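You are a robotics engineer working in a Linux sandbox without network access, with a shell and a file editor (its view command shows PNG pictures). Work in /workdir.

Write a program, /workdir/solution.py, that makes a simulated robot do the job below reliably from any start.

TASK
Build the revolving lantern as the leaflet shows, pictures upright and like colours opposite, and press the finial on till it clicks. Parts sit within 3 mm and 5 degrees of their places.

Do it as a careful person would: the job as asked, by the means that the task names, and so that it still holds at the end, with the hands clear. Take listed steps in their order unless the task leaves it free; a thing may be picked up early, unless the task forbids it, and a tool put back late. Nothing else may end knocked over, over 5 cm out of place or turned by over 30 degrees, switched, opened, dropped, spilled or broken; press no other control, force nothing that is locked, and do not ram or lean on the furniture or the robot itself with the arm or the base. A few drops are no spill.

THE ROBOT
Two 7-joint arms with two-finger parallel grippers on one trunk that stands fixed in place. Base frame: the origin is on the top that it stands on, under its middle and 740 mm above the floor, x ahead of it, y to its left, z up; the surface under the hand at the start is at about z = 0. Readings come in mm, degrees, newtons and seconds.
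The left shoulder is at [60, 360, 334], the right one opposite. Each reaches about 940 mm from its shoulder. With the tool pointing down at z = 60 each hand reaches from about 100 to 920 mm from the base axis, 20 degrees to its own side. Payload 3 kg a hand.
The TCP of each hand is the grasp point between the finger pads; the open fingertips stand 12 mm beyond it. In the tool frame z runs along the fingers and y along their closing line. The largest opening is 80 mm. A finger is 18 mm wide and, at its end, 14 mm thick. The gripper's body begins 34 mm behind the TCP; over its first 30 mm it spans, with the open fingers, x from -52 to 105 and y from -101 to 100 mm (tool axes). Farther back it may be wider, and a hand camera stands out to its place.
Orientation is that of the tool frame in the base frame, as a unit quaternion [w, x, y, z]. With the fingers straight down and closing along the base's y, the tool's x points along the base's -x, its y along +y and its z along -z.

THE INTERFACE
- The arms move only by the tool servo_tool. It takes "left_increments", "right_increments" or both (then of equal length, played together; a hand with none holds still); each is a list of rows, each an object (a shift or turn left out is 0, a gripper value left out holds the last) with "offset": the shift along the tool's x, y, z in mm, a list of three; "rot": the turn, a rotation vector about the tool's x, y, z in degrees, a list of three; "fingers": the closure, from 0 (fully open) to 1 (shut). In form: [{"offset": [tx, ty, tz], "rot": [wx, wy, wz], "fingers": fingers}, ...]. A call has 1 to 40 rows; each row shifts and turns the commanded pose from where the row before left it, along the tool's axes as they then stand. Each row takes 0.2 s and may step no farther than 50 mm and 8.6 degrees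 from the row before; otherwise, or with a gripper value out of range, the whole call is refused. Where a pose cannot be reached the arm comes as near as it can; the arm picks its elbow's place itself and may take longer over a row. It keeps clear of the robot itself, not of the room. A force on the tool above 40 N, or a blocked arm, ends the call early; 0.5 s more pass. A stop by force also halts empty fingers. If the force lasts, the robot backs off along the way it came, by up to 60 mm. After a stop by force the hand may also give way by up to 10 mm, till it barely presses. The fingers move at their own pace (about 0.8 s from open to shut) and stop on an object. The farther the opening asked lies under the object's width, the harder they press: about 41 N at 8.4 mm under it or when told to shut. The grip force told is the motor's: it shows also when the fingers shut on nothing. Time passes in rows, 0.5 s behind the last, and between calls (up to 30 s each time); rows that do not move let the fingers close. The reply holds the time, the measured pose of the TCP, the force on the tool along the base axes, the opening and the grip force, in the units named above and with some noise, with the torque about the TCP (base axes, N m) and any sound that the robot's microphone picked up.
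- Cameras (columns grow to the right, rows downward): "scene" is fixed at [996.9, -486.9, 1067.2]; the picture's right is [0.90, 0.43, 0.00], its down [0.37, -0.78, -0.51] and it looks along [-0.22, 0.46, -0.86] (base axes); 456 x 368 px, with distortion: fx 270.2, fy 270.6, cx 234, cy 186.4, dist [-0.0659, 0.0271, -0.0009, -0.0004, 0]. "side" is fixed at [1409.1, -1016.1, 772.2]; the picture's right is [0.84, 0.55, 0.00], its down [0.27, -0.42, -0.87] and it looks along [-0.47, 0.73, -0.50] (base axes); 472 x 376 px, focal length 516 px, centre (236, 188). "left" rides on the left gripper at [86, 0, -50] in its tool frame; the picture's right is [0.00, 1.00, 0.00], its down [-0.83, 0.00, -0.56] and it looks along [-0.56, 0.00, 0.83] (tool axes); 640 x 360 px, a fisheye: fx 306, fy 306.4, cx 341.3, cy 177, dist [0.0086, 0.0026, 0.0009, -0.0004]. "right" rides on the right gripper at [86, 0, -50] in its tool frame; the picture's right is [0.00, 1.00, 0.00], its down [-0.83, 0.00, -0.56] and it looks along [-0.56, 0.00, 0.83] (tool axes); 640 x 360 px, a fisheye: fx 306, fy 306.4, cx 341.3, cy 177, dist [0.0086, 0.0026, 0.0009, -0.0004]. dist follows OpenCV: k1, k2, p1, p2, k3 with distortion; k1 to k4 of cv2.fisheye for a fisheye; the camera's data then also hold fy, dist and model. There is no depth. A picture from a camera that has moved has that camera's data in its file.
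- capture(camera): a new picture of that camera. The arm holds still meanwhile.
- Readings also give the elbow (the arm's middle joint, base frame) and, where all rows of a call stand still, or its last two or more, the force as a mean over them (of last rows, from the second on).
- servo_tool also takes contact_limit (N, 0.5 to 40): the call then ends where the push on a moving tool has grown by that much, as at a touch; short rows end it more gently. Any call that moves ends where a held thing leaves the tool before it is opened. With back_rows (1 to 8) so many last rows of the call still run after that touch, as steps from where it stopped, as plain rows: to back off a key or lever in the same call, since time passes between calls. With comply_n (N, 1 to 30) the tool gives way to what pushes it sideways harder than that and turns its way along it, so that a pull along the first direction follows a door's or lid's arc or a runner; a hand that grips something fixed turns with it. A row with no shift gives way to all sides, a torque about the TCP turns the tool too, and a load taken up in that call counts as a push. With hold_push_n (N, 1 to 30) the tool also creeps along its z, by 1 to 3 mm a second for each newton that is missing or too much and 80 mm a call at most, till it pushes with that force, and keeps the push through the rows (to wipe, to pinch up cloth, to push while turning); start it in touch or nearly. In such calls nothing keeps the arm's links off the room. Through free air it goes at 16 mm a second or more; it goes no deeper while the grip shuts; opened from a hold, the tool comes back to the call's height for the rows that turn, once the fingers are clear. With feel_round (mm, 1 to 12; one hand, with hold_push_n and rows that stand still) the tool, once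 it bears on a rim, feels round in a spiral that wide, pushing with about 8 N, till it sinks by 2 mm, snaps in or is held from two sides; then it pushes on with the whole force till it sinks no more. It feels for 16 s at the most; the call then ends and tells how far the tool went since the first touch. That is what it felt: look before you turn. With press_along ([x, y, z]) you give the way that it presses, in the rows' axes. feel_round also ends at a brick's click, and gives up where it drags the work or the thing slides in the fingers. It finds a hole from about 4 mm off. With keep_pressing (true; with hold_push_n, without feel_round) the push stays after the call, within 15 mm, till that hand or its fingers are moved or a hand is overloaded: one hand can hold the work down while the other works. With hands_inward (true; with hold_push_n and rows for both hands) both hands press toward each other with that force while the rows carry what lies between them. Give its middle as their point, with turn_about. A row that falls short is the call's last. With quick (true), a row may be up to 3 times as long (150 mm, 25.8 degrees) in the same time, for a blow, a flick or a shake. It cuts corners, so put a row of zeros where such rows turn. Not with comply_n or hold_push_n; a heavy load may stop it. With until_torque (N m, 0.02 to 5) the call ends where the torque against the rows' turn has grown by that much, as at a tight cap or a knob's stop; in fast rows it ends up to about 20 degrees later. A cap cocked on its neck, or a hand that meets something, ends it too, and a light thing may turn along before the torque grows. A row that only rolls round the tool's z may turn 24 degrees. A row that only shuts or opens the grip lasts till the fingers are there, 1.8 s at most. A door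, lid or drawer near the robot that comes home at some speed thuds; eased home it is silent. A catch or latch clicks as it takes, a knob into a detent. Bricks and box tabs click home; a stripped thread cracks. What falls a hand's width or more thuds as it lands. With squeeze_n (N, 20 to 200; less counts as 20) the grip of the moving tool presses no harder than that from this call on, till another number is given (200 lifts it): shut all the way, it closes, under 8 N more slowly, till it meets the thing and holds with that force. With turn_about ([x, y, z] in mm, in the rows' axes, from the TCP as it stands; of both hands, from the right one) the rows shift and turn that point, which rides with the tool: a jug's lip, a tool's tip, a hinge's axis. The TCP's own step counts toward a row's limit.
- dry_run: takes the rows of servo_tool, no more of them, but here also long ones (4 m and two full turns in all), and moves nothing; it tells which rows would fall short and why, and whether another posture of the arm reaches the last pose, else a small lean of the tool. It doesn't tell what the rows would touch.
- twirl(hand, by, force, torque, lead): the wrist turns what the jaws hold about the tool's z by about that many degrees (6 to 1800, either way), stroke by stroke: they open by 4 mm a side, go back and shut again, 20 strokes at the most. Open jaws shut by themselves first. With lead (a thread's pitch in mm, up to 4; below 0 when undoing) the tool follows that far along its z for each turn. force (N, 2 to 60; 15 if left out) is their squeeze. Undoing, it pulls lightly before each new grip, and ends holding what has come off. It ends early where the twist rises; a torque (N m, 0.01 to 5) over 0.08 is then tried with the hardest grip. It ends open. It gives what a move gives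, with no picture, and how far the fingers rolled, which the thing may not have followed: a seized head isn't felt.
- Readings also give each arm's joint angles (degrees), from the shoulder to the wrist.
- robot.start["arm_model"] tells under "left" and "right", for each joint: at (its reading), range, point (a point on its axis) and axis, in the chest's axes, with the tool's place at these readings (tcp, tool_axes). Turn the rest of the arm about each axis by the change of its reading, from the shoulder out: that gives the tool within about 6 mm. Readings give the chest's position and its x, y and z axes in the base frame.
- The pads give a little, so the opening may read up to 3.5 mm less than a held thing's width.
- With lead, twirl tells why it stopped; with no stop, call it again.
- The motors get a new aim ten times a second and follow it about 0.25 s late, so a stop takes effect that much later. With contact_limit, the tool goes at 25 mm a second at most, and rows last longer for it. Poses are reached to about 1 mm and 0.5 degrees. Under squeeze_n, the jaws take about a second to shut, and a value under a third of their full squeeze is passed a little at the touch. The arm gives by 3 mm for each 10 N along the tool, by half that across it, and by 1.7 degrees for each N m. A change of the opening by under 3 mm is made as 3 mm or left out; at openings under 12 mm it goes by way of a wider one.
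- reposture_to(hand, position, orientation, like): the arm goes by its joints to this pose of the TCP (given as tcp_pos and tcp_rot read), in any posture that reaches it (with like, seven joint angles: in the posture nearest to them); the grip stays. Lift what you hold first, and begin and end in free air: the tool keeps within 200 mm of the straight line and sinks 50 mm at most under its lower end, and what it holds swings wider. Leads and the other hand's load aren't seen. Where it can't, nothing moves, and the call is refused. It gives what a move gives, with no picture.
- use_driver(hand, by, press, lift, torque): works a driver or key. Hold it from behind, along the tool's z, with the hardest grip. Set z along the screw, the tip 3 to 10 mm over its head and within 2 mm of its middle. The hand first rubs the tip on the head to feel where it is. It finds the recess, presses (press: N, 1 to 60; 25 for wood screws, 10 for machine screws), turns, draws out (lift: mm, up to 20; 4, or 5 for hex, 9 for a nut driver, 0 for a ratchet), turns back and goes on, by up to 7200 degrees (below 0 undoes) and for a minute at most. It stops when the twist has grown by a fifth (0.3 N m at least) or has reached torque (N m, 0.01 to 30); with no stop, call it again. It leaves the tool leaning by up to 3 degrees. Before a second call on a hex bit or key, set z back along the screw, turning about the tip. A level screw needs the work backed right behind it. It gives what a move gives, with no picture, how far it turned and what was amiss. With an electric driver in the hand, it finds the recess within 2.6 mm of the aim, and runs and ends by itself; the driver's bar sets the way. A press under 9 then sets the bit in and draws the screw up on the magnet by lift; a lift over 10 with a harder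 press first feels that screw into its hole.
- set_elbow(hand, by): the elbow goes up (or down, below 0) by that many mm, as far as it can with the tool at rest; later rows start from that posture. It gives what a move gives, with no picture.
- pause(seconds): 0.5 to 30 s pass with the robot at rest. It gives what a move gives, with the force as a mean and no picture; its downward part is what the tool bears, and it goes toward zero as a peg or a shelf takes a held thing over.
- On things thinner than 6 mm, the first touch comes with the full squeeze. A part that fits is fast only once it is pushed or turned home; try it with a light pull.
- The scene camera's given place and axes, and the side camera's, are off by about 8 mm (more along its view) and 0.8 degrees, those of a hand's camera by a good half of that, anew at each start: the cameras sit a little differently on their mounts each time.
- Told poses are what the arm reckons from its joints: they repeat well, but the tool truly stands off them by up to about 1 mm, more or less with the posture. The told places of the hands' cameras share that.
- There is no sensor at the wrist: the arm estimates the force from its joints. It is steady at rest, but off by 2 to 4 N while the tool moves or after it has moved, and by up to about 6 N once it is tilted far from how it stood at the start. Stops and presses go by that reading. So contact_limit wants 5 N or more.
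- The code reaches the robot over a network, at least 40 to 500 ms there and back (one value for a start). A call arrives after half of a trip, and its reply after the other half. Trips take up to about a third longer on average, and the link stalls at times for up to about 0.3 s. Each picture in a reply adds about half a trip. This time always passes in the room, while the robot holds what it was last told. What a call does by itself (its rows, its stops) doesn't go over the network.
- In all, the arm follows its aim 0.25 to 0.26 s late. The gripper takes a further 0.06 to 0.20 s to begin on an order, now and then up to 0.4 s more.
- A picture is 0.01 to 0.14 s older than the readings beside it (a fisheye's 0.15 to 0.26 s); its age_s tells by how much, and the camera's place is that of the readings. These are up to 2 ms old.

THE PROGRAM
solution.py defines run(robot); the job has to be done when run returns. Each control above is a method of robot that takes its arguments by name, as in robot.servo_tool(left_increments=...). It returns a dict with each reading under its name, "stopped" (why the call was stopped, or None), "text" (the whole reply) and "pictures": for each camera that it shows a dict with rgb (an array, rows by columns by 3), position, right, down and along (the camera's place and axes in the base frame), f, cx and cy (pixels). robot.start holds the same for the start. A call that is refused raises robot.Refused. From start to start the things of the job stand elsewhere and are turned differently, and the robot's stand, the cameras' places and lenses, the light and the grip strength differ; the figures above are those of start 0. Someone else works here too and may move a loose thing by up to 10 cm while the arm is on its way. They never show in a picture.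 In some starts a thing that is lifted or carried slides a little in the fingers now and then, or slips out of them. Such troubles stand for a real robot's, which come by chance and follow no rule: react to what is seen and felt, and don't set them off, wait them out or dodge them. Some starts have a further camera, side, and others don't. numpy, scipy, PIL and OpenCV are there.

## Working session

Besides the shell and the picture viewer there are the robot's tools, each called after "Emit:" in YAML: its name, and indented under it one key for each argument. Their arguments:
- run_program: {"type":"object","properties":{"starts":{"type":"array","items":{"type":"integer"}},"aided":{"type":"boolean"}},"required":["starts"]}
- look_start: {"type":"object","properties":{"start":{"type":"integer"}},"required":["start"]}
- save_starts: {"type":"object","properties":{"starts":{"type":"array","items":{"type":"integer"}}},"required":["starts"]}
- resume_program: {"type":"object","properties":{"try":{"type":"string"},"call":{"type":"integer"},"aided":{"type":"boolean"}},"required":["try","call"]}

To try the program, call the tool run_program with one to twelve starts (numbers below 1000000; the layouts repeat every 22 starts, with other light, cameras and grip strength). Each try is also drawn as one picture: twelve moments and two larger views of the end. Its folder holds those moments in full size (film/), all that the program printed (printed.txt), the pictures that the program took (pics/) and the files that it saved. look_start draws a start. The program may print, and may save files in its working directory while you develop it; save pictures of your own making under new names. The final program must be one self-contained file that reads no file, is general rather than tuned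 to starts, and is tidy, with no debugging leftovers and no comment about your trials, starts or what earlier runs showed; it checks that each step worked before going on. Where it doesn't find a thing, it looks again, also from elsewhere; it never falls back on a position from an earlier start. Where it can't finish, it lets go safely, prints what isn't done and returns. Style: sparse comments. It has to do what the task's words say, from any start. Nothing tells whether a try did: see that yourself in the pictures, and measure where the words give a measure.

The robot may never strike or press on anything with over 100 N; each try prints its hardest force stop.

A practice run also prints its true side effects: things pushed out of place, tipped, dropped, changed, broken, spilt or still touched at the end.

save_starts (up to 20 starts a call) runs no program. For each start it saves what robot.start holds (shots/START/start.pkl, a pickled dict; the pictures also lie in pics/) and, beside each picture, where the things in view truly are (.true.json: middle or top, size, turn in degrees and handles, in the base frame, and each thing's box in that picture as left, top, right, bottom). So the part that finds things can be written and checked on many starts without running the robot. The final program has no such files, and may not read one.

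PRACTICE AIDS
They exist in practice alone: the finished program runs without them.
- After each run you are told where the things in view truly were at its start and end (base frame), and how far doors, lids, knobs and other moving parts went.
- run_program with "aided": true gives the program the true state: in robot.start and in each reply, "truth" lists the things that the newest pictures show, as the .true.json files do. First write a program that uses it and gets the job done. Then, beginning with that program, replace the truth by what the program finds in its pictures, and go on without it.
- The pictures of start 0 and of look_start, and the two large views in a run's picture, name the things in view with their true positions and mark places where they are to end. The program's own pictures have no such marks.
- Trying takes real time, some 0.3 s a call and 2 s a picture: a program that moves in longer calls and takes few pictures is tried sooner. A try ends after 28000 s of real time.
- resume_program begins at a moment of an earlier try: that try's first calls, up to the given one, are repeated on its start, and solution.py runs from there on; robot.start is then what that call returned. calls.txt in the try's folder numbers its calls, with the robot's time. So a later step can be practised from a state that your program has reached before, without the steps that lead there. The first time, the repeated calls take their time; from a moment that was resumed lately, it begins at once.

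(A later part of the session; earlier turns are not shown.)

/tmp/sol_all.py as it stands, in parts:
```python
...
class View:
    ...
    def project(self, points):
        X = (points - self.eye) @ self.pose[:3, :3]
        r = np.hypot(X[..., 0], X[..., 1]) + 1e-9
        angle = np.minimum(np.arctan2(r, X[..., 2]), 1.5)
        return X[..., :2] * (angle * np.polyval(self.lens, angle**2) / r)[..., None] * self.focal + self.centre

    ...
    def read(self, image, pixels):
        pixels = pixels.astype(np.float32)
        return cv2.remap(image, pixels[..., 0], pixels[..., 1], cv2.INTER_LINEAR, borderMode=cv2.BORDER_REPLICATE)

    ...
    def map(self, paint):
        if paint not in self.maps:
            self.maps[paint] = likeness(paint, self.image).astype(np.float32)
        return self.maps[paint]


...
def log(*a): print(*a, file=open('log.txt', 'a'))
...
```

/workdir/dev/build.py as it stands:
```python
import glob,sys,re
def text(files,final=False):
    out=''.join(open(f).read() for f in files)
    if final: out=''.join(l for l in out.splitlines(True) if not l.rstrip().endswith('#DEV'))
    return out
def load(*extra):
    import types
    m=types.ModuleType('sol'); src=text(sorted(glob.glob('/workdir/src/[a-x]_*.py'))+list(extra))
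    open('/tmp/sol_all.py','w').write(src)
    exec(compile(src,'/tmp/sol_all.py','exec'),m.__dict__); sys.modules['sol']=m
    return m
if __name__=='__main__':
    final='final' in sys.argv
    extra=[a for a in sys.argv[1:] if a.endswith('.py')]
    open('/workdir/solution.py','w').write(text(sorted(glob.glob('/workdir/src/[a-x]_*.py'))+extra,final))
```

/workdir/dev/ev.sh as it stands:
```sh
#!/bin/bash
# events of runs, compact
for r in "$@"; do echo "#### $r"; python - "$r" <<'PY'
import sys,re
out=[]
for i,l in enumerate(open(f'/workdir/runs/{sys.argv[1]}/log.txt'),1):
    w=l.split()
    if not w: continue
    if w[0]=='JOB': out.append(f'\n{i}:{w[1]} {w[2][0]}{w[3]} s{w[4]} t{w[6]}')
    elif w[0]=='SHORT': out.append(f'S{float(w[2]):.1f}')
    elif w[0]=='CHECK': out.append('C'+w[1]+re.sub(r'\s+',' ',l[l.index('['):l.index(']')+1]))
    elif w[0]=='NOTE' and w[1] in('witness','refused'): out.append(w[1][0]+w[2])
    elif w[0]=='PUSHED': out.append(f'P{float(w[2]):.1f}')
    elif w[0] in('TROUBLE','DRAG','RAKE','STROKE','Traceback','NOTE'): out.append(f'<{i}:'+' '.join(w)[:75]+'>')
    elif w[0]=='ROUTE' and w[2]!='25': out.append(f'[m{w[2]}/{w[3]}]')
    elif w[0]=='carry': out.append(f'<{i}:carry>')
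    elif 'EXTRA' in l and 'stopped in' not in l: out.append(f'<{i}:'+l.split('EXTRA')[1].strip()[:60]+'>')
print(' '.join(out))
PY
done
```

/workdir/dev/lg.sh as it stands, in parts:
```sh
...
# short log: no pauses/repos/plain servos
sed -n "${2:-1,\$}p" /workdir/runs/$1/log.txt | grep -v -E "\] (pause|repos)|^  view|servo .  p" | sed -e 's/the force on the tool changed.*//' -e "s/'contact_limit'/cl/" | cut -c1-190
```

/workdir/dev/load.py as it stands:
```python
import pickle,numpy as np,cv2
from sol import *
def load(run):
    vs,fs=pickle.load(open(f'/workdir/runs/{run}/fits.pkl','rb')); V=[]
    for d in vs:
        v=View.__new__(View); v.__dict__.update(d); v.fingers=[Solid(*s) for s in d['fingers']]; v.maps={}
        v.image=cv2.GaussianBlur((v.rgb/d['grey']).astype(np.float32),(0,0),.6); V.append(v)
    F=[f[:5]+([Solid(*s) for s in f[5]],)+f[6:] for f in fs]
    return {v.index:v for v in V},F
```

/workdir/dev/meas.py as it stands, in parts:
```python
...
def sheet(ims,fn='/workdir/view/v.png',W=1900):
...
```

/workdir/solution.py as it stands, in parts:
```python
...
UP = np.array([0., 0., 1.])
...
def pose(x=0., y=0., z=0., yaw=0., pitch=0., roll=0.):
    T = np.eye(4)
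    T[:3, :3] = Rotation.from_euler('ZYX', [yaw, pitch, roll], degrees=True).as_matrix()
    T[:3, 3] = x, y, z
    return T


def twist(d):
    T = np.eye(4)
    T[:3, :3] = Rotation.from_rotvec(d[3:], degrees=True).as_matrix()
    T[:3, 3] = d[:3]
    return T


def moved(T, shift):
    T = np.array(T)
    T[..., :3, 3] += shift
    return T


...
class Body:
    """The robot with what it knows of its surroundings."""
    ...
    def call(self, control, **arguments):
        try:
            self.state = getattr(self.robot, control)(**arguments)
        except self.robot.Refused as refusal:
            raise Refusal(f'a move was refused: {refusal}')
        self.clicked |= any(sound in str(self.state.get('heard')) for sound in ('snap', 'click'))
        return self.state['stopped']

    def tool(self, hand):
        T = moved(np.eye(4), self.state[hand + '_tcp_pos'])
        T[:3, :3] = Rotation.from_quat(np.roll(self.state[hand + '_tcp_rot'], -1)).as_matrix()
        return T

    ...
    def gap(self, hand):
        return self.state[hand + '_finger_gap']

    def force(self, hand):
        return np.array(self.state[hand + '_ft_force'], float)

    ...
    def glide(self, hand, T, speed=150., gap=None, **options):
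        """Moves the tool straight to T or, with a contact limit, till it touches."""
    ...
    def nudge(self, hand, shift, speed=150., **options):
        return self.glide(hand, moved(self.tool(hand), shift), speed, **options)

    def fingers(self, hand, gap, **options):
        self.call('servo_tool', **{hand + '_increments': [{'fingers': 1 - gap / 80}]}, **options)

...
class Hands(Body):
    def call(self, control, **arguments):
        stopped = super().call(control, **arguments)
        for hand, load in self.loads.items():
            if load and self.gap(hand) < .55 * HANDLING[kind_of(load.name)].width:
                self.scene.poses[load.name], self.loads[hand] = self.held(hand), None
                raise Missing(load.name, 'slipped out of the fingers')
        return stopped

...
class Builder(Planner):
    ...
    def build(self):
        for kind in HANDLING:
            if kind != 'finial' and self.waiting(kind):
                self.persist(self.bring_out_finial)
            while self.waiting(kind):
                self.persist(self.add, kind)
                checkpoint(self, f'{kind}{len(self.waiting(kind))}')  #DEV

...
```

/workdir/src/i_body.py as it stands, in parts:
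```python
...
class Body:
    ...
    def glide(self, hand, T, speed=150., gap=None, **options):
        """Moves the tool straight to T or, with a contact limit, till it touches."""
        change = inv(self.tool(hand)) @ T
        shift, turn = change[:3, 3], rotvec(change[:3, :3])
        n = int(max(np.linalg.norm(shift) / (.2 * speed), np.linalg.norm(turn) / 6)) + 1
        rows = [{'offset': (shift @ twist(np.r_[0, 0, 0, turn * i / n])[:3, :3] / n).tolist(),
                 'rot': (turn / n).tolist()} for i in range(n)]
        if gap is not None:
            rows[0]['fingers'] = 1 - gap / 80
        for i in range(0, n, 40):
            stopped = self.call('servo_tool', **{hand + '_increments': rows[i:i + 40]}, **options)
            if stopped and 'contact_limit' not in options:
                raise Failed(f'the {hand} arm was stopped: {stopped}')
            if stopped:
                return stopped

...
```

Emit:
run_program:
  starts: [44,36,38,39,40,41,42,43]

```text
start 44: the program ran to its end; ended at 989 s after 678 calls; force stops 0; side effects: none; picture: runs/026_start44/film.png
truly, at the start (base frame, mm): lantern base middle [571.0, 37.0, 11.0], turned 76.0 degrees; lantern light middle [854.0, 60.0, 9.0], turned 71.0 degrees; spindle middle [762.0, 134.0, 47.0], turned 79.0 degrees; paper drum middle [709.0, -18.0, 36.0], turned -92.0 degrees; grooved post middle [769.0, 173.0, 73.0], turned 79.0 degrees; grooved post middle [777.0, 212.0, 73.0], turned 79.0 degrees; grooved post middle [784.0, 252.0, 73.0], turned 79.0 degrees; grooved post middle [792.0, 291.0, 73.0], turned 79.0 degrees; yellow lantern panel middle [813.0, 439.0, 63.0], turned 100.0 degrees; pink lantern panel middle [779.0, 433.0, 63.0], turned 100.0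 degrees; yellow lantern panel middle [742.0, 427.0, 63.0], turned 100.0 degrees; pink lantern panel middle [705.0, 421.0, 63.0], turned 100.0 degrees; top frame middle [827.0, -371.0, 16.0], turned -76.0 degrees; lantern roof middle [762.0, -202.0, 31.0], turned 88.0 degrees; finial middle [905.0, -173.0, 9.0], turned 166.0 degrees; beater middle [405.0, -194.0, 63.0], turned -90.0 degrees
truly, at the end (base frame, mm): lantern base middle [571.0, 37.0, 11.0], turned 76.0 degrees; lantern light middle [571.0, 38.0, 27.0], turned -94.0 degrees; spindle middle [570.0, 38.0, 65.0], turned -13.0 degrees; paper drum middle [571.0, 37.0, 87.0], turned -76.0 degrees; grooved post middle [507.0, -1.0, 73.0], turned -14.0 degrees; grooved post middle [610.0, -26.0, 73.0], turned 80.0 degrees; grooved post middle [533.0, 102.0, 73.0], turned -104.0 degrees; grooved post middle [635.0, 77.0, 73.0], turned -14.0 degrees; yellow lantern panel middle [584.0, 89.0, 73.0], turned -13.0 degrees; pink lantern panel middle [622.0, 26.0, 73.0], turned 76.0 degrees; yellow lantern panel middle [558.0, -14.0, 73.0], turned -14.0 degrees; pink lantern panel middle [520.0, 50.0, 73.0], turned 76.0 degrees; top frame middle [571.0, 38.0, 134.0], turned -104.0 degrees; lantern roof middle [571.0, 39.0, 163.0], turned 76.0 degrees; finial middle [571.0, 39.0, 201.0], turned -104.0 degrees; xylophone leaflet middle [559.0, 380.0, 133.0], turned -90.0 degrees
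The lantern is built.

start 36: the program ran to its end; ended at 279 s after 165 calls; force stops 0; side effects: none; picture: runs/026_start36/film.png
truly, at the start (base frame, mm): lantern base middle [738.0, -70.0, 11.0], turned -3.0 degrees; lantern light middle [899.0, 125.0, 9.0], turned -176.0 degrees; spindle middle [735.0, 72.0, 47.0], turned 94.0 degrees; paper drum middle [891.0, 211.0, 36.0], turned 44.0 degrees; grooved post middle [732.0, 112.0, 73.0], turned 94.0 degrees; grooved post middle [729.0, 152.0, 73.0], turned 94.0 degrees; grooved post middle [727.0, 192.0, 73.0], turned 94.0 degrees; grooved post middle [724.0, 232.0, 73.0], turned 94.0 degrees; yellow lantern panel middle [813.0, 330.0, 63.0], turned 85.0 degrees; pink lantern panel middle [779.0, 333.0, 63.0], turned 85.0 degrees; yellow lantern panel middle [742.0, 336.0, 63.0], turned 85.0 degrees; pink lantern panel middle [704.0, 339.0, 63.0], turned 85.0 degrees; top frame middle [797.0, -463.0, 14.0], turned 86.0 degrees; lantern roof middle [801.0, -244.0, 31.0], turned 81.0 degrees; finial middle [880.0, -140.0, 9.0], turned -35.0 degrees; xylophone leaflet middle [559.0, 330.0, 133.0], turned -90.0 degrees
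truly, at the end (base frame, mm): lantern base middle [738.0, -70.0, 11.0], turned -3.0 degrees; lantern light middle [845.0, 34.0, 9.0], turned 172.0 degrees; spindle middle [737.0, 119.0, 24.0], turned 174.0 degrees; paper drum middle [891.0, 211.0, 36.0], turned 44.0 degrees; grooved post middle [747.0, 68.0, 26.0], turned 121.0 degrees; grooved post middle [728.0, 169.0, 73.0], turned 94.0 degrees; grooved post middle [726.0, 197.0, 73.0], turned 95.0 degrees; grooved post middle [724.0, 232.0, 73.0], turned 94.0 degrees; yellow lantern panel middle [813.0, 330.0, 63.0], turned 85.0 degrees; pink lantern panel middle [779.0, 333.0, 63.0], turned 85.0 degrees; yellow lantern panel middle [742.0, 336.0, 63.0], turned 85.0 degrees; pink lantern panel middle [704.0, 339.0, 63.0], turned 85.0 degrees; top frame middle [797.0, -463.0, 14.0], turned 86.0 degrees; lantern roof middle [801.0, -244.0, 31.0], turned 81.0 degrees; finial middle [546.0, -62.0, 9.0], turned -177.0 degrees; lantern leaflet middle [557.0, -431.0, 133.0], turned 95.0 degrees
Not finished, since a move was refused: it found no way there; nothing moved. Not built in: light, spindle, drum, post, panel, frame, roof, finial.
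the post stand is not where it was

start 38: the program ran to its end; ended at 847 s after 608 calls; force stops 0; side effects: none; picture: runs/026_start38/film.png
truly, at the start (base frame, mm): lantern base middle [627.0, 5.0, 11.0], turned -3.0 degrees; lantern light middle [852.0, 305.0, 9.0], turned 28.0 degrees; spindle middle [741.0, 156.0, 47.0], turned 101.0 degrees; paper drum middle [880.0, 85.0, 36.0], turned 101.0 degrees; grooved post middle [733.0, 196.0, 73.0], turned 101.0 degrees; grooved post middle [725.0, 235.0, 73.0], turned 101.0 degrees; grooved post middle [717.0, 274.0, 73.0], turned 101.0 degrees; grooved post middle [709.0, 313.0, 73.0], turned 101.0 degrees; yellow lantern panel middle [826.0, 426.0, 63.0], turned 99.0 degrees; pink lantern panel middle [792.0, 420.0, 63.0], turned 99.0 degrees; yellow lantern panel middle [755.0, 415.0, 63.0], turned 99.0 degrees; pink lantern panel middle [717.0, 409.0, 63.0], turned 99.0 degrees; top frame middle [807.0, -414.0, 14.0], turned -134.0 degrees; lantern roof middle [751.0, -187.0, 31.0], turned 64.0 degrees; finial middle [867.0, -242.0, 9.0], turned -133.0 degrees; lantern leaflet middle [542.0, -354.0, 133.0], turned 90.0 degrees
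truly, at the end (base frame, mm): lantern base middle [628.0, 6.0, 11.0], turned -4.0 degrees; lantern light middle [628.0, 6.0, 27.0], turned 84.0 degrees; spindle middle [628.0, 6.0, 65.0], turned -50.0 degrees; paper drum middle [628.0, 6.0, 87.0], turned -7.0 degrees; grooved post middle [578.0, 62.0, 73.0], turned 86.0 degrees; grooved post middle [572.0, -44.0, 73.0], turned 89.0 degrees; grooved post middle [684.0, 56.0, 73.0], turned 83.0 degrees; grooved post middle [677.0, -50.0, 73.0], turned 177.0 degrees; yellow lantern panel middle [624.0, -46.0, 73.0], turned 176.0 degrees; pink lantern panel middle [680.0, 3.0, 73.0], turned -93.0 degrees; yellow lantern panel middle [631.0, 60.0, 73.0], turned 176.0 degrees; pink lantern panel middle [574.0, 10.0, 73.0], turned 87.0 degrees; top frame middle [628.0, 6.0, 134.0], turned 176.0 degrees; lantern roof middle [628.0, 7.0, 163.0], turned 86.0 degrees; finial middle [628.0, 7.0, 201.0], turned -92.0 degrees; xylophone leaflet middle [559.0, 380.0, 133.0], turned -90.0 degrees
The lantern is built.

start 39: the program ran to its end; ended at 305 s after 177 calls; force stops 0; side effects: none; picture: runs/026_start39/film.png
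truly, at the start (base frame, mm): lantern base middle [684.0, 19.0, 11.0], turned 80.0 degrees; lantern light middle [885.0, 167.0, 9.0], turned 114.0 degrees; spindle middle [757.0, 155.0, 47.0], turned 79.0 degrees; paper drum middle [895.0, 267.0, 36.0], turned 76.0 degrees; grooved post middle [764.0, 194.0, 73.0], turned 79.0 degrees; grooved post middle [772.0, 233.0, 73.0], turned 79.0 degrees; grooved post middle [779.0, 273.0, 73.0], turned 79.0 degrees; grooved post middle [786.0, 312.0, 73.0], turned 79.0 degrees; yellow lantern panel middle [825.0, 405.0, 63.0], turned 86.0 degrees; pink lantern panel middle [791.0, 407.0, 63.0], turned 86.0 degrees; yellow lantern panel middle [753.0, 409.0, 63.0], turned 86.0 degrees; pink lantern panel middle [715.0, 412.0, 63.0], turned 86.0 degrees; top frame middle [790.0, -425.0, 15.0], turned -165.0 degrees; lantern roof middle [778.0, -154.0, 31.0], turned -88.0 degrees; finial middle [827.0, -32.0, 9.0], turned 174.0 degrees; beater middle [405.0, -194.0, 63.0], turned -90.0 degrees
truly, at the end (base frame, mm): lantern base middle [684.0, 19.0, 11.0], turned 80.0 degrees; lantern light middle [685.0, 18.0, 27.0], turned 135.0 degrees; spindle middle [823.0, 31.0, 6.0], turned -141.0 degrees; paper drum middle [895.0, 267.0, 36.0], turned 76.0 degrees; grooved post middle [764.0, 194.0, 73.0], turned 79.0 degrees; grooved post middle [772.0, 233.0, 73.0], turned 79.0 degrees; grooved post middle [779.0, 273.0, 73.0], turned 79.0 degrees; grooved post middle [786.0, 312.0, 73.0], turned 79.0 degrees; yellow lantern panel middle [825.0, 405.0, 63.0], turned 86.0 degrees; pink lantern panel middle [791.0, 407.0, 63.0], turned 86.0 degrees; yellow lantern panel middle [753.0, 409.0, 63.0], turned 86.0 degrees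; pink lantern panel middle [715.0, 412.0, 63.0], turned 86.0 degrees; top frame middle [790.0, -425.0, 15.0], turned -165.0 degrees; lantern roof middle [778.0, -154.0, 31.0], turned -88.0 degrees; finial middle [555.0, -57.0, 9.0], turned 24.0 degrees; xylophone leaflet middle [559.0, 380.0, 133.0], turned -90.0 degrees
Not finished, since the spindle is nowhere to be seen. Not built in: spindle, drum, post, panel, frame, roof, finial.

start 40: the program ran to its end; ended at 1057 s after 672 calls; force stops 0; side effects: none; picture: runs/026_start40/film.png
truly, at the start (base frame, mm): lantern base middle [713.0, 13.0, 11.0], turned 87.0 degrees; lantern light middle [883.0, 262.0, 9.0], turned -40.0 degrees; spindle middle [764.0, 134.0, 47.0], turned 103.0 degrees; paper drum middle [870.0, -4.0, 36.0], turned 21.0 degrees; grooved post middle [755.0, 173.0, 73.0], turned 103.0 degrees; grooved post middle [746.0, 212.0, 73.0], turned 103.0 degrees; grooved post middle [738.0, 251.0, 73.0], turned 103.0 degrees; grooved post middle [729.0, 290.0, 73.0], turned 103.0 degrees; yellow lantern panel middle [826.0, 394.0, 63.0], turned 72.0 degrees; pink lantern panel middle [793.0, 404.0, 63.0], turned 72.0 degrees; yellow lantern panel middle [757.0, 416.0, 63.0], turned 72.0 degrees; pink lantern panel middle [721.0, 427.0, 63.0], turned 72.0 degrees; top frame middle [815.0, -333.0, 18.0], turned 175.0 degrees; lantern roof middle [759.0, -158.0, 31.0], turned -103.0 degrees; finial middle [890.0, 160.0, 9.0], turned 156.0 degrees; lantern leaflet middle [552.0, -311.0, 133.0], turned 86.0 degrees
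truly, at the end (base frame, mm): lantern base middle [713.0, 13.0, 11.0], turned 88.0 degrees; lantern light middle [714.0, 13.0, 27.0], turned 65.0 degrees; spindle middle [714.0, 13.0, 65.0], turned 72.0 degrees; paper drum middle [714.0, 13.0, 87.0], turned -74.0 degrees; grooved post middle [764.0, -42.0, 73.0], turned 179.0 degrees; grooved post middle [658.0, -38.0, 73.0], turned 87.0 degrees; grooved post middle [768.0, 64.0, 73.0], turned 84.0 degrees; grooved post middle [662.0, 68.0, 73.0], turned 85.0 degrees; yellow lantern panel middle [766.0, 10.0, 73.0], turned -92.0 degrees; pink lantern panel middle [711.0, -40.0, 73.0], turned -2.0 degrees; yellow lantern panel middle [659.0, 15.0, 73.0], turned 88.0 degrees; pink lantern panel middle [716.0, 66.0, 73.0], turned -2.0 degrees; top frame middle [713.0, 13.0, 134.0], turned -92.0 degrees; lantern roof middle [714.0, 12.0, 163.0], turned -2.0 degrees; finial middle [714.0, 12.0, 201.0], turned 72.0 degrees; xylophone leaflet middle [559.0, 380.0, 133.0], turned -90.0 degrees
The lantern is built.

start 41: the program ran to its end; ended at 355 s after 235 calls; force stops 0; side effects: none; picture: runs/026_start41/film.png
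truly, at the start (base frame, mm): lantern base middle [794.0, 111.0, 11.0], turned 94.0 degrees; lantern light middle [918.0, 142.0, 9.0], turned 132.0 degrees; spindle middle [726.0, 223.0, 47.0], turned 90.0 degrees; paper drum middle [855.0, 261.0, 36.0], turned -66.0 degrees; grooved post middle [726.0, 263.0, 73.0], turned 90.0 degrees; grooved post middle [727.0, 303.0, 73.0], turned 90.0 degrees; grooved post middle [727.0, 343.0, 73.0], turned 90.0 degrees; grooved post middle [727.0, 383.0, 73.0], turned 90.0 degrees; yellow lantern panel middle [839.0, 493.0, 63.0], turned 85.0 degrees; pink lantern panel middle [805.0, 496.0, 63.0], turned 85.0 degrees; yellow lantern panel middle [767.0, 499.0, 63.0], turned 85.0 degrees; pink lantern panel middle [730.0, 503.0, 63.0], turned 85.0 degrees; top frame middle [849.0, -279.0, 14.0], turned 7.0 degrees; lantern roof middle [558.0, 139.0, 31.0], turned 76.0 degrees; finial middle [872.0, -45.0, 9.0], turned -98.0 degrees; lantern leaflet middle [595.0, -250.0, 133.0], turned 86.0 degrees
truly, at the end (base frame, mm): lantern base middle [794.0, 111.0, 11.0], turned 94.0 degrees; lantern light middle [793.0, 111.0, 27.0], turned 49.0 degrees; spindle middle [801.0, 248.0, 6.0], turned -167.0 degrees; paper drum middle [855.0, 261.0, 36.0], turned -66.0 degrees; grooved post middle [727.0, 263.0, 73.0], turned 89.0 degrees; grooved post middle [727.0, 303.0, 73.0], turned 90.0 degrees; grooved post middle [727.0, 343.0, 73.0], turned 90.0 degrees; grooved post middle [728.0, 383.0, 73.0], turned 90.0 degrees; yellow lantern panel middle [839.0, 493.0, 63.0], turned 85.0 degrees; pink lantern panel middle [805.0, 496.0, 63.0], turned 85.0 degrees; yellow lantern panel middle [767.0, 499.0, 63.0], turned 85.0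 degrees; pink lantern panel middle [730.0, 503.0, 63.0], turned 85.0 degrees; top frame middle [849.0, -279.0, 14.0], turned 7.0 degrees; lantern roof middle [558.0, 139.0, 31.0], turned 76.0 degrees; finial middle [872.0, -45.0, 9.0], turned -98.0 degrees; xylophone leaflet middle [559.0, 480.0, 133.0], turned -90.0 degrees
Not finished, since the spindle is nowhere to be seen. Not built in: spindle, drum, post, panel, frame, roof, finial.

start 42: the program ran to its end; ended at 697 s after 463 calls; force stops 0; side effects: none; picture: runs/026_start42/film.png
truly, at the start (base frame, mm): lantern base middle [737.0, 15.0, 11.0], turned 89.0 degrees; lantern light middle [878.0, -51.0, 9.0], turned -69.0 degrees; spindle middle [708.0, 139.0, 47.0], turned 66.0 degrees; paper drum middle [887.0, 97.0, 36.0], turned 122.0 degrees; grooved post middle [725.0, 176.0, 73.0], turned 66.0 degrees; grooved post middle [741.0, 212.0, 73.0], turned 66.0 degrees; grooved post middle [757.0, 249.0, 73.0], turned 66.0 degrees; grooved post middle [773.0, 285.0, 73.0], turned 66.0 degrees; yellow lantern panel middle [817.0, 433.0, 63.0], turned 101.0 degrees; pink lantern panel middle [784.0, 427.0, 63.0], turned 101.0 degrees; yellow lantern panel middle [747.0, 420.0, 63.0], turned 101.0 degrees; pink lantern panel middle [709.0, 413.0, 63.0], turned 101.0 degrees; top frame middle [841.0, -395.0, 14.0], turned 1.0 degrees; lantern roof middle [753.0, -187.0, 31.0], turned -85.0 degrees; finial middle [888.0, 223.0, 9.0], turned -118.0 degrees; beater middle [405.0, -194.0, 63.0], turned -90.0 degrees
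truly, at the end (base frame, mm): lantern base middle [738.0, 14.0, 11.0], turned 89.0 degrees; lantern light middle [738.0, 14.0, 27.0], turned -128.0 degrees; paper drum middle [738.0, 14.0, 87.0], turned 32.0 degrees; grooved post middle [792.0, 66.0, 73.0], turned 89.0 degrees; grooved post middle [685.0, -38.0, 73.0], turned 89.0 degrees; grooved post middle [686.0, 68.0, 73.0], turned 85.0 degrees; grooved post middle [791.0, -39.0, 73.0], turned 179.0 degrees; yellow lantern panel middle [862.0, 441.0, 62.0], turned 100.0 degrees; pink lantern panel middle [822.0, 434.0, 63.0], turned 100.0 degrees; yellow lantern panel middle [740.0, 67.0, 73.0], turned 179.0 degrees; pink lantern panel middle [685.0, 14.0, 73.0], turned 89.0 degrees; top frame middle [841.0, -395.0, 14.0], turned 1.0 degrees; lantern roof middle [753.0, -187.0, 31.0], turned -85.0 degrees; finial middle [888.0, 223.0, 9.0], turned -118.0 degrees; xylophone leaflet middle [559.0, 380.0, 133.0], turned -90.0 degrees; lantern leaflet middle [547.0, -370.0, 133.0], turned 87.0 degrees
Not finished, since the panel is out of reach. Not built in: panel, frame, roof, finial.

start 43: the program ran to its end; ended at 1233 s after 725 calls; force stops 0; side effects: none; picture: runs/026_start43/film.png
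truly, at the start (base frame, mm): lantern base middle [727.0, 4.0, 11.0], turned 6.0 degrees; lantern light middle [849.0, 8.0, 9.0], turned 155.0 degrees; spindle middle [719.0, 129.0, 47.0], turned 84.0 degrees; paper drum middle [909.0, 425.0, 36.0], turned -100.0 degrees; grooved post middle [723.0, 169.0, 73.0], turned 84.0 degrees; grooved post middle [727.0, 209.0, 73.0], turned 84.0 degrees; grooved post middle [731.0, 249.0, 73.0], turned 84.0 degrees; grooved post middle [735.0, 289.0, 73.0], turned 84.0 degrees; yellow lantern panel middle [830.0, 391.0, 63.0], turned 86.0 degrees; pink lantern panel middle [797.0, 394.0, 63.0], turned 86.0 degrees; yellow lantern panel middle [759.0, 397.0, 63.0], turned 86.0 degrees; pink lantern panel middle [721.0, 399.0, 63.0], turned 86.0 degrees; top frame middle [811.0, -439.0, 15.0], turned 62.0 degrees; lantern roof middle [831.0, -187.0, 31.0], turned 125.0 degrees; finial middle [894.0, -57.0, 9.0], turned -55.0 degrees; beater middle [405.0, -194.0, 63.0], turned -90.0 degrees
truly, at the end (base frame, mm): lantern base middle [727.0, 5.0, 11.0], turned 7.0 degrees; lantern light middle [728.0, 5.0, 27.0], turned -162.0 degrees; spindle middle [728.0, 5.0, 65.0], turned 67.0 degrees; paper drum middle [728.0, 5.0, 87.0], turned -123.0 degrees; grooved post middle [787.0, -42.0, 73.0], turned 7.0 degrees; grooved post middle [681.0, -54.0, 73.0], turned 97.0 degrees; grooved post middle [774.0, 64.0, 73.0], turned 97.0 degrees; grooved post middle [669.0, 52.0, 73.0], turned 96.0 degrees; yellow lantern panel middle [734.0, -48.0, 73.0], turned 7.0 degrees; pink lantern panel middle [675.0, -2.0, 73.0], turned 97.0 degrees; yellow lantern panel middle [722.0, 58.0, 73.0], turned 7.0 degrees; pink lantern panel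 middle [780.0, 11.0, 73.0], turned 97.0 degrees; top frame middle [728.0, 5.0, 134.0], turned 97.0 degrees; lantern roof middle [729.0, 5.0, 163.0], turned -173.0 degrees; finial middle [729.0, 5.0, 201.0], turned -100.0 degrees; xylophone leaflet middle [559.0, 380.0, 133.0], turned -90.0 degrees
The lantern is built.
```

```bash
cd /workdir; dev/ev.sh 026_start{36,39,41,42} | cut -c1-1100
```

```text
#### 026_start36
<13:NOTE posture [ 6. -0. -6. 0. 0. -0. -0.]> <76:carry> <106:RAKE light 0.03829513024367576 ('left', 'post#0') 3> <113:NOTE posture [ 6. 0. -7. 0. 1. -0. -1.]> <130:STROKE 0.13329963420396698 0.08935292767213802 [915.67 153.72 2.5 ] [-57.5 > r3 r2 r1 r0 <167:TROUBLE a move was refused: it found no way there; nothing moved> r3 r2 r1 r0 <175:TROUBLE a move was refused: it found no way there; nothing moved> r3 r2 r1 r0 <183:TROUBLE a move was refused: it found no way there; nothing moved> r3 r2 r1 r0 <191:TROUBLE a move was refused: it found no way there; nothing moved> r3 r2 r1 r0 <199:TROUBLE a move was refused: it found no way there; nothing moved> r3 r2 r1 r0 <206:TROUBLE a move was refused: it found no way there; nothing moved> w0.25
#### 026_start39
<6:NOTE posture [-6. 0. 6. -0. 1. 0. -0.]> <46:NOTE posture [ 8. -0. -8. 0. 0. -0. -0.]> <76:carry> <77:carry> 
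107:light l0 s0.26 t-30 <118:NOTE posture [ 2. 3. -5. -1. 7. 2. -2.]> w0.44 S0.0 C0.72[-0.27 -0.18 0.08] 
207:spindle l0 s0.83 t-10 w0.64 S1.0 C0.03[-0.45 -0.02 0.02] <302:TROUBLE the spindle does not show in its place>
#### 026_start41
<45:NOTE posture [ 7. -0. -7. 0. 0. -0. 0.]> <75:RAKE finial 0.0015263451046605321 ('left', 'post#0') 0> <77:RAKE light 0.03593134762356478 ('left', 'post#0') 1> <100:STROKE 0.10156609025243468 0.06972133091046323 [934.04 171.11 2.5 ] [-12.5 > w0.1 S0.5 C0.94[-0.3 -0.1 0.1] 
205:light l0 s0.11 t-40 w0.56 S0.2 C0.92[0.32 0.61 0.12] <307:RAKE finial 0.001891739224586918 ('left', 'post#0') 0> 
309:spindle l0 s0.79 t-10 w0.52 S0.6 C0.05[-0.42 0.26 0.06] <412:TROUBLE the spindle does not show in its place> <457:NOTE posture [ 6. -0. -6. 0. 0. -0. 0.]>
#### 026_start42
<12:NOTE posture [ 7. 0. -7. -0. 0. 0. -0.]> <76:RAKE light 0.08470332129182813 ('right', 'post#0') 0> <97:STROKE 0.2114734456554418 0.15805579977813103 [903.29 -74.6 2.5 ] [-42.43 4> [m4/2] w0.41 S0.1 C0.77[-0.13 0.04 0.09] 
198:light r0 s0.36 t-30 w0.46 S-0.3 C0.72[0.33 0.28 0.06] 
295:spindle r0 s0.78 t30 w0.6 S0.4 C0.77[0.18 0.57 0.31] 
395:drum l0 s0.6 t30 w0.85 <421:NOTE posture [-10. -0. 10. -0. 1. -0. -1.]> S1.3 C0.61[ 0.08 -0.42 0.98] 
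498:post#0 l0 s0.86 t10 w0.31 <528:NOTE posture [ 9. 0. -9. -0. -0. 0. 0.]> S0.7 C0.72[-0.12 -0.37 0.43] 
603:post#1 l2 s0.95 t5 <608:NOTE posture [-8. 0. 7. -0. 1. 0. -0.]> w0.6 S0.2 C0.81[-0.49 0.23 0.08] 
706:post#2 l1 s0.92 t5 w0.5 S0.3 C0.77[-0.06 0.18 0.26] 
808:post#3 l3 s0.7 t-20 w0.6 S0.6 C0.94[-0.59 -0.04 0.35] <917:DRAG panel stand panel#1 left [31. 6. -0.] 0.216 0.001 0.96> 
977:panel#3 l1 s0.6 t-5 w0.41 S0.1 C0.53[-0.11 -0.02 -0.1 ] 
1087:panel#2 l0 s0.92 t0 w0.52 S-0.2 C0.6[-0.65 0.42 -0.11] <1201:TROUBLE the panel is out of reach> <1205:TROUBLE the panel is out of reach> <1209:TROUBLE the panel is out of reach> <1213:TROUBLE the panel is out of reach> <1217:TROUBLE the panel is out of reach> <1221:TROUBLE the panel is out of reach>
```

```bash
cd /workdir; sed -n 240,302p runs/026_start39/log.txt | grep -E "servo|SHORT|CHECK|pause" | sed -e 's/the force on the tool changed.*//' -e "s/'contact_limit'/cl/" | cut -c1-170; echo; sed -n 345,412p runs/026_start41/log.txt | grep -E "servo|SHORT|CHECK|pause" | sed -e 's/the force on the tool changed.*//' -e "s/'contact_limit'/cl/" | cut -c1-170; echo; sed -n 335,394p runs/026_start42/log.txt | grep -E "servo|SHORT|CHECK|pause" | sed -e 's/the force on the tool changed.*//' -e "s/'contact_limit'/cl/" | cut -c1-170; cat dev/e1.py
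```

```text
  [133 239.3] servo l  p[684.1  18.3 117.5] F[1.1 0.9 1.4] M[-0.18 -0.13  0.13] g5.4  
  [134 240.7] pause l  p[683.9  18.3 117.4] F[1.  0.7 1.5] M[-0.16 -0.13  0.13] g5.4  
  [137 243.7] servo l  p[684.7  18.2 110.3] F[ 0.4  1.3 -0.2] M[-0.1  -0.14  0.08] g5.3  
  [138 245.7] servo l {cl: 7} p[685.   17.8  96.9] F[0.  1.7 5.7] M[-0.08  0.02  0.06] g5.3  
  [139 247.1] pause l  p[685.   17.9  96.9] F[0.5 1.1 5.8] M[-0.1   0.01  0.07] g5.3  
   SHORT spindle 0.9723717967284529 [ 0.53 -0.37]
  [142 250.5] servo l  p[685.1  18.   96.8] F[0.8 1.1 0.3] M[-0.07 -0.04  0.07] g26.3  
  [143 252.1] servo l  p[684.7  18.8 138.8] F[ 0.4  1.5 -0.1] M[-0.22 -0.09 -0.12] g26.3  
  [144 253.4] pause l  p[684.8  18.6 138.7] F[0.5 1.6 0.2] M[-0.23 -0.07 -0.12] g26.3  
   CHECK 0.03 [-0.45 -0.02  0.02] 0.03905355286065269

  [181 280.8] servo l  p[794.3 110.3 117.4] F[ 0.3 -1.2 -0.1] M[0.03 0.06 0.04] g4.8  
  [182 281.9] pause l  p[794.2 110.5 117.4] F[ 0.2 -1.1 -0.1] M[0.02 0.05 0.05] g4.8  
  [185 284.0] servo l  p[794.6 110.8 111.2] F[-0.3 -0.9  0.4] M[ 0.08 -0.07  0.09] g4.8  
  [186 285.8] servo l {cl: 7} p[795.3 110.   97.4] F[-1.  -0.2  5.7] M[0.06 0.05 0.04] g4.8  
  [187 286.9] pause l  p[795.3 110.   97.4] F[-0.8 -0.2  5.3] M[0.05 0.06 0.03] g4.8  
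   SHORT spindle 0.6130324510544938 [ 0.9  -0.39]
  [190 289.7] servo l  p[795.2 110.   97.4] F[ 0.1 -0.5  0.2] M[ 0.01 -0.01  0.03] g25.9  
  [191 291.1] servo l  p[794.8 110.6 139.7] F[-0.8 -1.5  0.2] M[ 0.12 -0.16  0.09] g25.9  
  [192 292.1] pause l  p[794.7 110.5 139.3] F[-0.5 -1.3  0.8] M[ 0.08 -0.13  0.11] g25.9  
   CHECK 0.05 [-0.42  0.26  0.06] 0.05721997169847617

  [162 238.8] servo r  p[737.7  13.4 118.3] F[-1.   0.4  1. ] M[-0.08 -0.12 -0.06] g5.1  
  [163 239.9] pause r  p[737.6  13.7 118.6] F[-1.   0.6  1. ] M[-0.08 -0.12 -0.07] g5.1  
  [166 242.1] servo r  p[737.2  14.3 111.4] F[-0.8  0.1  0.6] M[ 0.21 -0.03 -0.21] g5.1  
  [167 243.9] servo r {cl: 7} p[738.2  14.6  97.9] F[-1.5 -0.4  4.1] M[ 0.16  0.02 -0.26] g5.1  
  [168 244.9] pause r  p[738.3  14.5  97.9] F[-1.3 -0.4  3.9] M[ 0.19  0.   -0.25] g5.1  
   SHORT spindle 0.43101658459494274 [0.46 0.38]
  [171 247.1] servo r  p[737.1  14.7  95.1] F[-1.1  0.   0.9] M[ 0.13 -0.01 -0.2 ] g26.1  
  [172 248.5] servo r  p[737.1  14.5 140.7] F[-0.8  0.6  0.1] M[-0.14 -0.01 -0.26] g26.1  
  [173 249.5] pause r  p[737.3  14.5 140.9] F[-0.9  0.7  0.3] M[-0.18  0.   -0.27] g26.1  
   CHECK 0.77 [0.18 0.57 0.31] 0.1775649701967023
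def log(*a): print(*a)
def run(robot):
    b=Body(robot); h='left'; arm=b.arms[h]; np.set_printoptions(precision=0,suppress=True)
    a=b.joints(h); g=arm.from_readings([36.,61.,-16.,52.,21.,99.,-82.])
    def go(q):
        t=b.state['time_s']
        try: b.swing(h,q,0)
        except Failed as e: print(e)
        print(round(b.state['time_s']-t,1),np.array(arm.to_readings(q)),np.array(arm.to_readings(b.joints(h)))-arm.to_readings(q))
    for t in (.25,.5,.75,1,.5,0): go(a+t*(g-a))
    go(g)
```

```bash
cd /workdir; python - <<'E'
import glob,re
for f in sorted(glob.glob('runs/0*/log.txt')):
    L=open(f).read().split('\n')
    for i,l in enumerate(L):
        if l.startswith('JOB spindle') and f[5:8]>='018' and f[5:8] not in('021','022','023','024'):
            k=next((j for j in range(i,min(i+160,len(L))) if 'CHECK' in L[j]),None)
            if not k: continue
            s=max(j for j in range(i,k) if 'SHORT' in L[j] or 'PUSHED' in L[j])
            num=lambda j,key:[float(x) for x in re.search(key+r'\[(.*?)\]',L[j])[1].split()]
            a=max(j for j in range(i,s) if '] pause' in L[j]); b=next(j for j in range(s,k) if '] servo' in L[j]); c=[j for j in range(i,s) if '] pause' in L[j]][-2]
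            P=[round(x-y,1) for x,y in zip(num(b,' p'),num(a,' p'))]; F=[round(x-y,1) for x,y in zip(num(a,' F'),num(b,' F'))]
            print(f[5:16],l.split()[2][0],l.split()[-1],'S',' '.join(L[s].split()[2:])[:4],L[s][L[s].index('['):],'dP',P,'dF',F,'g',L[a].split(' g')[-1][:4],'C',L[k].split()[1])
E
grep -A3 "^142 " runs/026_start39/text.txt | cut -c1-200; awk '/^142 time/,/^144 time/' runs/026_start39/text.txt | grep -v -E "^(left|right|chest)" | cut -c1-250
```

```text
019_start0/ l -10 S 0.99 [ 0.15 -0.28] dP [-0.4, 0.0, -0.1] dF [1.6, -0.7, -0.1] g 5.0  C 0.79
019_start0/ l -10 S 0.99 [ 0.15 -0.28] dP [-0.4, 0.0, -0.1] dF [1.6, -0.7, -0.1] g 5.0  C 0.79
019_start0/ l -10 S 0.99 [ 0.15 -0.28] dP [-0.4, 0.0, -0.1] dF [1.6, -0.7, -0.1] g 5.0  C 0.79
019_start0/ l -10 S 0.99 [ 0.15 -0.28] dP [-0.4, 0.0, -0.1] dF [1.6, -0.7, -0.1] g 5.0  C 0.79
019_start1/ r 30 S 1.15 [0.48 0.08] dP [-0.5, 0.6, -0.1] dF [-0.2, 0.2, 1.2] g 4.9  C 0.16
019_start13 r 30 S 0.10 [ 0.14 -0.34] dP [0.0, 0.0, -0.1] dF [-0.1, -0.2, 0.1] g 5.1  C 0.69
019_start2/ r 30 S 1.91 [-2.84  5.59] dP [0.0, 0.0, 0.0] dF [-0.3, -0.1, 0.4] g 5.0  C 0.03
019_start3/ l -10 S 0.81 [-0.31  0.31] dP [-0.1, -0.1, -0.1] dF [-0.1, 0.1, 0.4] g 5.1  C 0.75
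019_start4/ r 30 S 0.93 [ 0.11 -0.36] dP [0.0, 0.0, -0.1] dF [0.1, -0.2, 0.5] g 5.2  C 0.76
019_start5/ r 30 S 0.38 [0.33 0.47] dP [-0.7, -0.4, -0.1] dF [-0.5, -0.8, 0.6] g 4.8  C 0.71
019_start6/ l -20 S 1.10 [0.28 0.61] dP [-0.1, 0.0, -0.1] dF [-0.1, 0.0, 0.3] g 4.9  C 0.76
020_start28 l -20 S 1.72 [0.31 0.14] dP [0.1, 0.0, -0.1] dF [0.0, -0.1, -0.1] g 5.1  C 0.77
020_start29 r 30 S 1.66 [0.21 0.37] dP [0.0, 0.0, 0.0] dF [-0.1, 0.0, 0.1] g 4.9  C 0.71
020_start30 l 30 S 1.54 [ 0.55 -0.23] dP [0.0, 0.0, 0.0] dF [0.1, -0.3, -0.1] g 5.0  C 0.03
020_start31 l -10 S 2.13 [-0.35  0.32] dP [0.0, -0.1, -0.1] dF [-0.2, -0.2, 0.6] g 5.0  C 0.03
020_start32 r 30 S 1.51 [-0.67 -0.1 ] dP [0.0, 0.0, 0.0] dF [0.0, -0.5, 0.6] g 5.1  C 0.74
020_start33 l -10 S 1.53 [ 0.24 -0.06] dP [-0.1, -0.1, -0.1] dF [0.1, -0.7, 0.1] g 5.1  C 0.16
020_start34 r 30 S 1.27 [-0.23 -0.57] dP [0.0, 0.0, -0.1] dF [0.0, 0.0, -0.1] g 5.1  C 0.76
020_start37 r 30 S 2.90 [-0.18  0.07] dP [-0.1, 0.0, 0.0] dF [1.0, 1.2, -1.4] g 5.0  C 0.18
020_start37 r 30 S 2.90 [-0.18  0.07] dP [-0.1, 0.0, 0.0] dF [1.0, 1.2, -1.4] g 5.0  C 0.18
020_start37 r 30 S 2.90 [-0.18  0.07] dP [-0.1, 0.0, 0.0] dF [1.0, 1.2, -1.4] g 5.0  C 0.18
020_start37 r 30 S 2.90 [-0.18  0.07] dP [-0.1, 0.0, 0.0] dF [1.0, 1.2, -1.4] g 5.0  C 0.18
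020_start37 l -20 S 2.90 [-0.18  0.07] dP [-0.1, 0.0, 0.0] dF [1.0, 1.2, -1.4] g 5.0  C 0.18
026_start38 l -10 S 0.63 [ 0.38 -0.05] dP [0.0, 0.1, -0.1] dF [-1.2, 0.7, 4.5] g 4.9  C 0.69
026_start39 l -10 S 0.97 [ 0.53 -0.37] dP [0.1, 0.1, -0.1] dF [-0.3, 0.0, 5.5] g 5.3  C 0.03
026_start40 l -10 S 0.58 [-0.14 -0.4 ] dP [-0.2, 0.1, -2.3] dF [-0.3, -0.1, 2.9] g 5.0  C 0.79
026_start41 l -10 S 0.61 [ 0.9  -0.39] dP [-0.1, 0.0, 0.0] dF [-0.9, 0.3, 5.1] g 4.8  C 0.05
026_start42 r 30 S 0.43 [0.46 0.38] dP [-1.2, 0.2, -2.8] dF [-0.2, -0.4, 3.0] g 5.1  C 0.77
026_start43 r 30 S 0.39 [-0.15 -0.29] dP [0.0, 0.0, 0.0] dF [-0.9, -0.8, 5.0] g 5.0  C 0.7
026_start44 l -10 S 0.60 [ 0.66 -1.19] dP [0.0, -0.1, 0.0] dF [-0.5, 0.4, 5.9] g 5.1  C 0.81
142 time_s: 250.5
left_tcp_pos: [685.1, 18.0, 96.8]
left_tcp_rot: [-0.039, 0.901, 0.425, 0.08]
left_ft_force: [0.8, 1.1, 0.3]
142 time_s: 250.5
143 time_s: 252.1
144 time_s: 253.4
```

```bash
cd /workdir; cat > dev/e2.py <<'E'
def log(*a): pass
PLAN = [(1.2,25),(.5,25),(2,25),(3,25),(0,25),(-1,25)]
HAND, SEED = 'left', 1
def run(robot):
    b=Body(robot); h=HAND; g=np.random.default_rng(SEED); np.set_printoptions(precision=1,suppress=True)
    b.nudge(h,1.0*UP,10); b.nudge(h,-1.5*UP,10); P=None
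    for over,n in PLAN:
        out=[]
        for i in range(n):
            if P is None: d=np.zeros(6)
            else:
                d=np.r_[g.uniform(-.8,.8,2),0,g.uniform(-1,1,2),0]
                b.nudge(h,5*UP,20)
                G=pose(*P[:3,3])@twist(d)@pose(*-P[:3,3])@P
                b.glide(h,moved(G,-over*UP),15)
            b.call('pause',seconds=1); A,F=b.tool(h),b.force(h)
            if P is None: P=A
            b.fingers(h,26); out.append(f'{(F-b.force(h))[2]:.0f}/{(b.tool(h)-A)[2,3]:.1f}')
            b.glide(h,P,15); b.fingers(h,0)
            if not 4<b.gap(h)<7: print(over,'EJECTED at',i,'gap',b.gap(h),d,*out[-4:]); return
        print(over,'ok',n,*out[-4:])
E
cat > dev/exp.py <<'E'
import sys,glob,build
open('/workdir/solution.py','w').write(build.text(sorted(glob.glob('/workdir/src/[a-i]_*.py'))+['/workdir/dev/'+sys.argv[1]])+'\n'+'\n'.join(sys.argv[2:])+'\n')
E
python dev/exp.py e2.py; sed -n 139,143p runs/026_start39/calls.txt | cut -c1-120
```

```text
139 247.1 s pause
140 247.4 s capture
141 247.9 s capture
142 250.5 s servo_tool
143 252.1 s servo_tool
```

Emit:
resume_program:
  try: "026_start39"
  call: 141

```text
start 39: the program ran to its end; ended at 256 s after 6 calls; force stops 0; side effects: none; picture: runs/027_start39/film.png
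truly, at the start (base frame, mm): lantern base middle [684.0, 19.0, 11.0], turned 80.0 degrees; lantern light middle [885.0, 167.0, 9.0], turned 114.0 degrees; spindle middle [757.0, 155.0, 47.0], turned 79.0 degrees; paper drum middle [895.0, 267.0, 36.0], turned 76.0 degrees; grooved post middle [764.0, 194.0, 73.0], turned 79.0 degrees; grooved post middle [772.0, 233.0, 73.0], turned 79.0 degrees; grooved post middle [779.0, 273.0, 73.0], turned 79.0 degrees; grooved post middle [786.0, 312.0, 73.0], turned 79.0 degrees; yellow lantern panel middle [825.0, 405.0, 63.0], turned 86.0 degrees; pink lantern panel middle [791.0, 407.0, 63.0], turned 86.0 degrees; yellow lantern panel middle [753.0, 409.0, 63.0], turned 86.0 degrees; pink lantern panel middle [715.0, 412.0, 63.0], turned 86.0 degrees; top frame middle [790.0, -425.0, 15.0], turned -165.0 degrees; lantern roof middle [778.0, -154.0, 31.0], turned -88.0 degrees; finial middle [827.0, -32.0, 9.0], turned 174.0 degrees; beater middle [405.0, -194.0, 63.0], turned -90.0 degrees
truly, at the end (base frame, mm): lantern base middle [684.0, 19.0, 11.0], turned 80.0 degrees; lantern light middle [683.0, 16.0, 29.0], turned 123.0 degrees; spindle middle [695.0, 33.0, 69.0], turned 38.0 degrees; paper drum middle [895.0, 267.0, 36.0], turned 76.0 degrees; grooved post middle [764.0, 194.0, 73.0], turned 79.0 degrees; grooved post middle [772.0, 233.0, 73.0], turned 79.0 degrees; grooved post middle [779.0, 273.0, 73.0], turned 79.0 degrees; grooved post middle [786.0, 312.0, 73.0], turned 79.0 degrees; yellow lantern panel middle [825.0, 405.0, 63.0], turned 86.0 degrees; pink lantern panel middle [791.0, 407.0, 63.0], turned 86.0 degrees; yellow lantern panel middle [753.0, 409.0, 63.0], turned 86.0 degrees;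 pink lantern panel middle [715.0, 412.0, 63.0], turned 86.0 degrees; top frame middle [790.0, -425.0, 15.0], turned -165.0 degrees; lantern roof middle [778.0, -154.0, 31.0], turned -88.0 degrees; finial middle [555.0, -57.0, 9.0], turned 24.0 degrees; post stand middle [772.0, 233.0, 9.0], turned 79.0 degrees
1.2 EJECTED at 0 gap 0.0 [0. 0. 0. 0. 0. 0.] 6/-0.2
```

```bash
cd /workdir; ls runs/027_start39/film | head -20; python - <<'E'
from PIL import Image
import glob
print(Image.open('/workdir/runs/027_start39/film.png').size,[Image.open(f).size for f in sorted(glob.glob('/workdir/runs/027_start39/film/*'))][-3:])
E
cd dev; grep -E "^  view" ../runs/026_start39/log.txt | sed -n 19,32p | tr '\n' ' '; grep -n "view" ../runs/026_start39/log.txt | awk -F: '$1>235 && $1<305' | tr '\n' ' '
```

```text
00_0s.png
01_19s.png
02_31s.png
03_48s.png
04_68s.png
05_85s.png
06_118s.png
07_144s.png
08_172s.png
09_203s.png
10_227s.png
11_256s.png
(1280, 1000) [(640, 400), (640, 400), (640, 400)]
  view 18 right   view 19 left   view 20 right   view 21 left   view 22 right   view 23 left   view 24 left   view 25 right   view 26 left   view 27 right   view 28 left   view 29 right   view 30 left   view 31 right 252:  view 26 left 253:  view 27 right 271:  view 28 left 272:  view 29 right 291:  view 30 left 292:  view 31 right 
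```

```bash
cd /workdir/dev; cat > t18.py <<'E'
import build,sys
build.load()
from load import *
from meas import sheet
V,F=load(sys.argv[1]); c=np.array(eval(sys.argv[2]),float); ims=[]
for a in sys.argv[3:]:
    v=V[int(a)]; p=v.project(c); r=int(62*306/np.linalg.norm(c-v.eye))
    im=cv2.getRectSubPix(v.rgb,(2*r,2*r),tuple(map(float,p)))[::-1,::-1,::-1]
    im=np.ascontiguousarray(cv2.resize(im,(500,500),interpolation=cv2.INTER_CUBIC)); cv2.putText(im,a,(3,14),0,.5,(255,0,0),2); ims.append(im)
sheet(ims,W=1520)
E
python t18.py 026_start39 "684,18,55" 27 29 31 26 28 30
```

```text
(no output)
```

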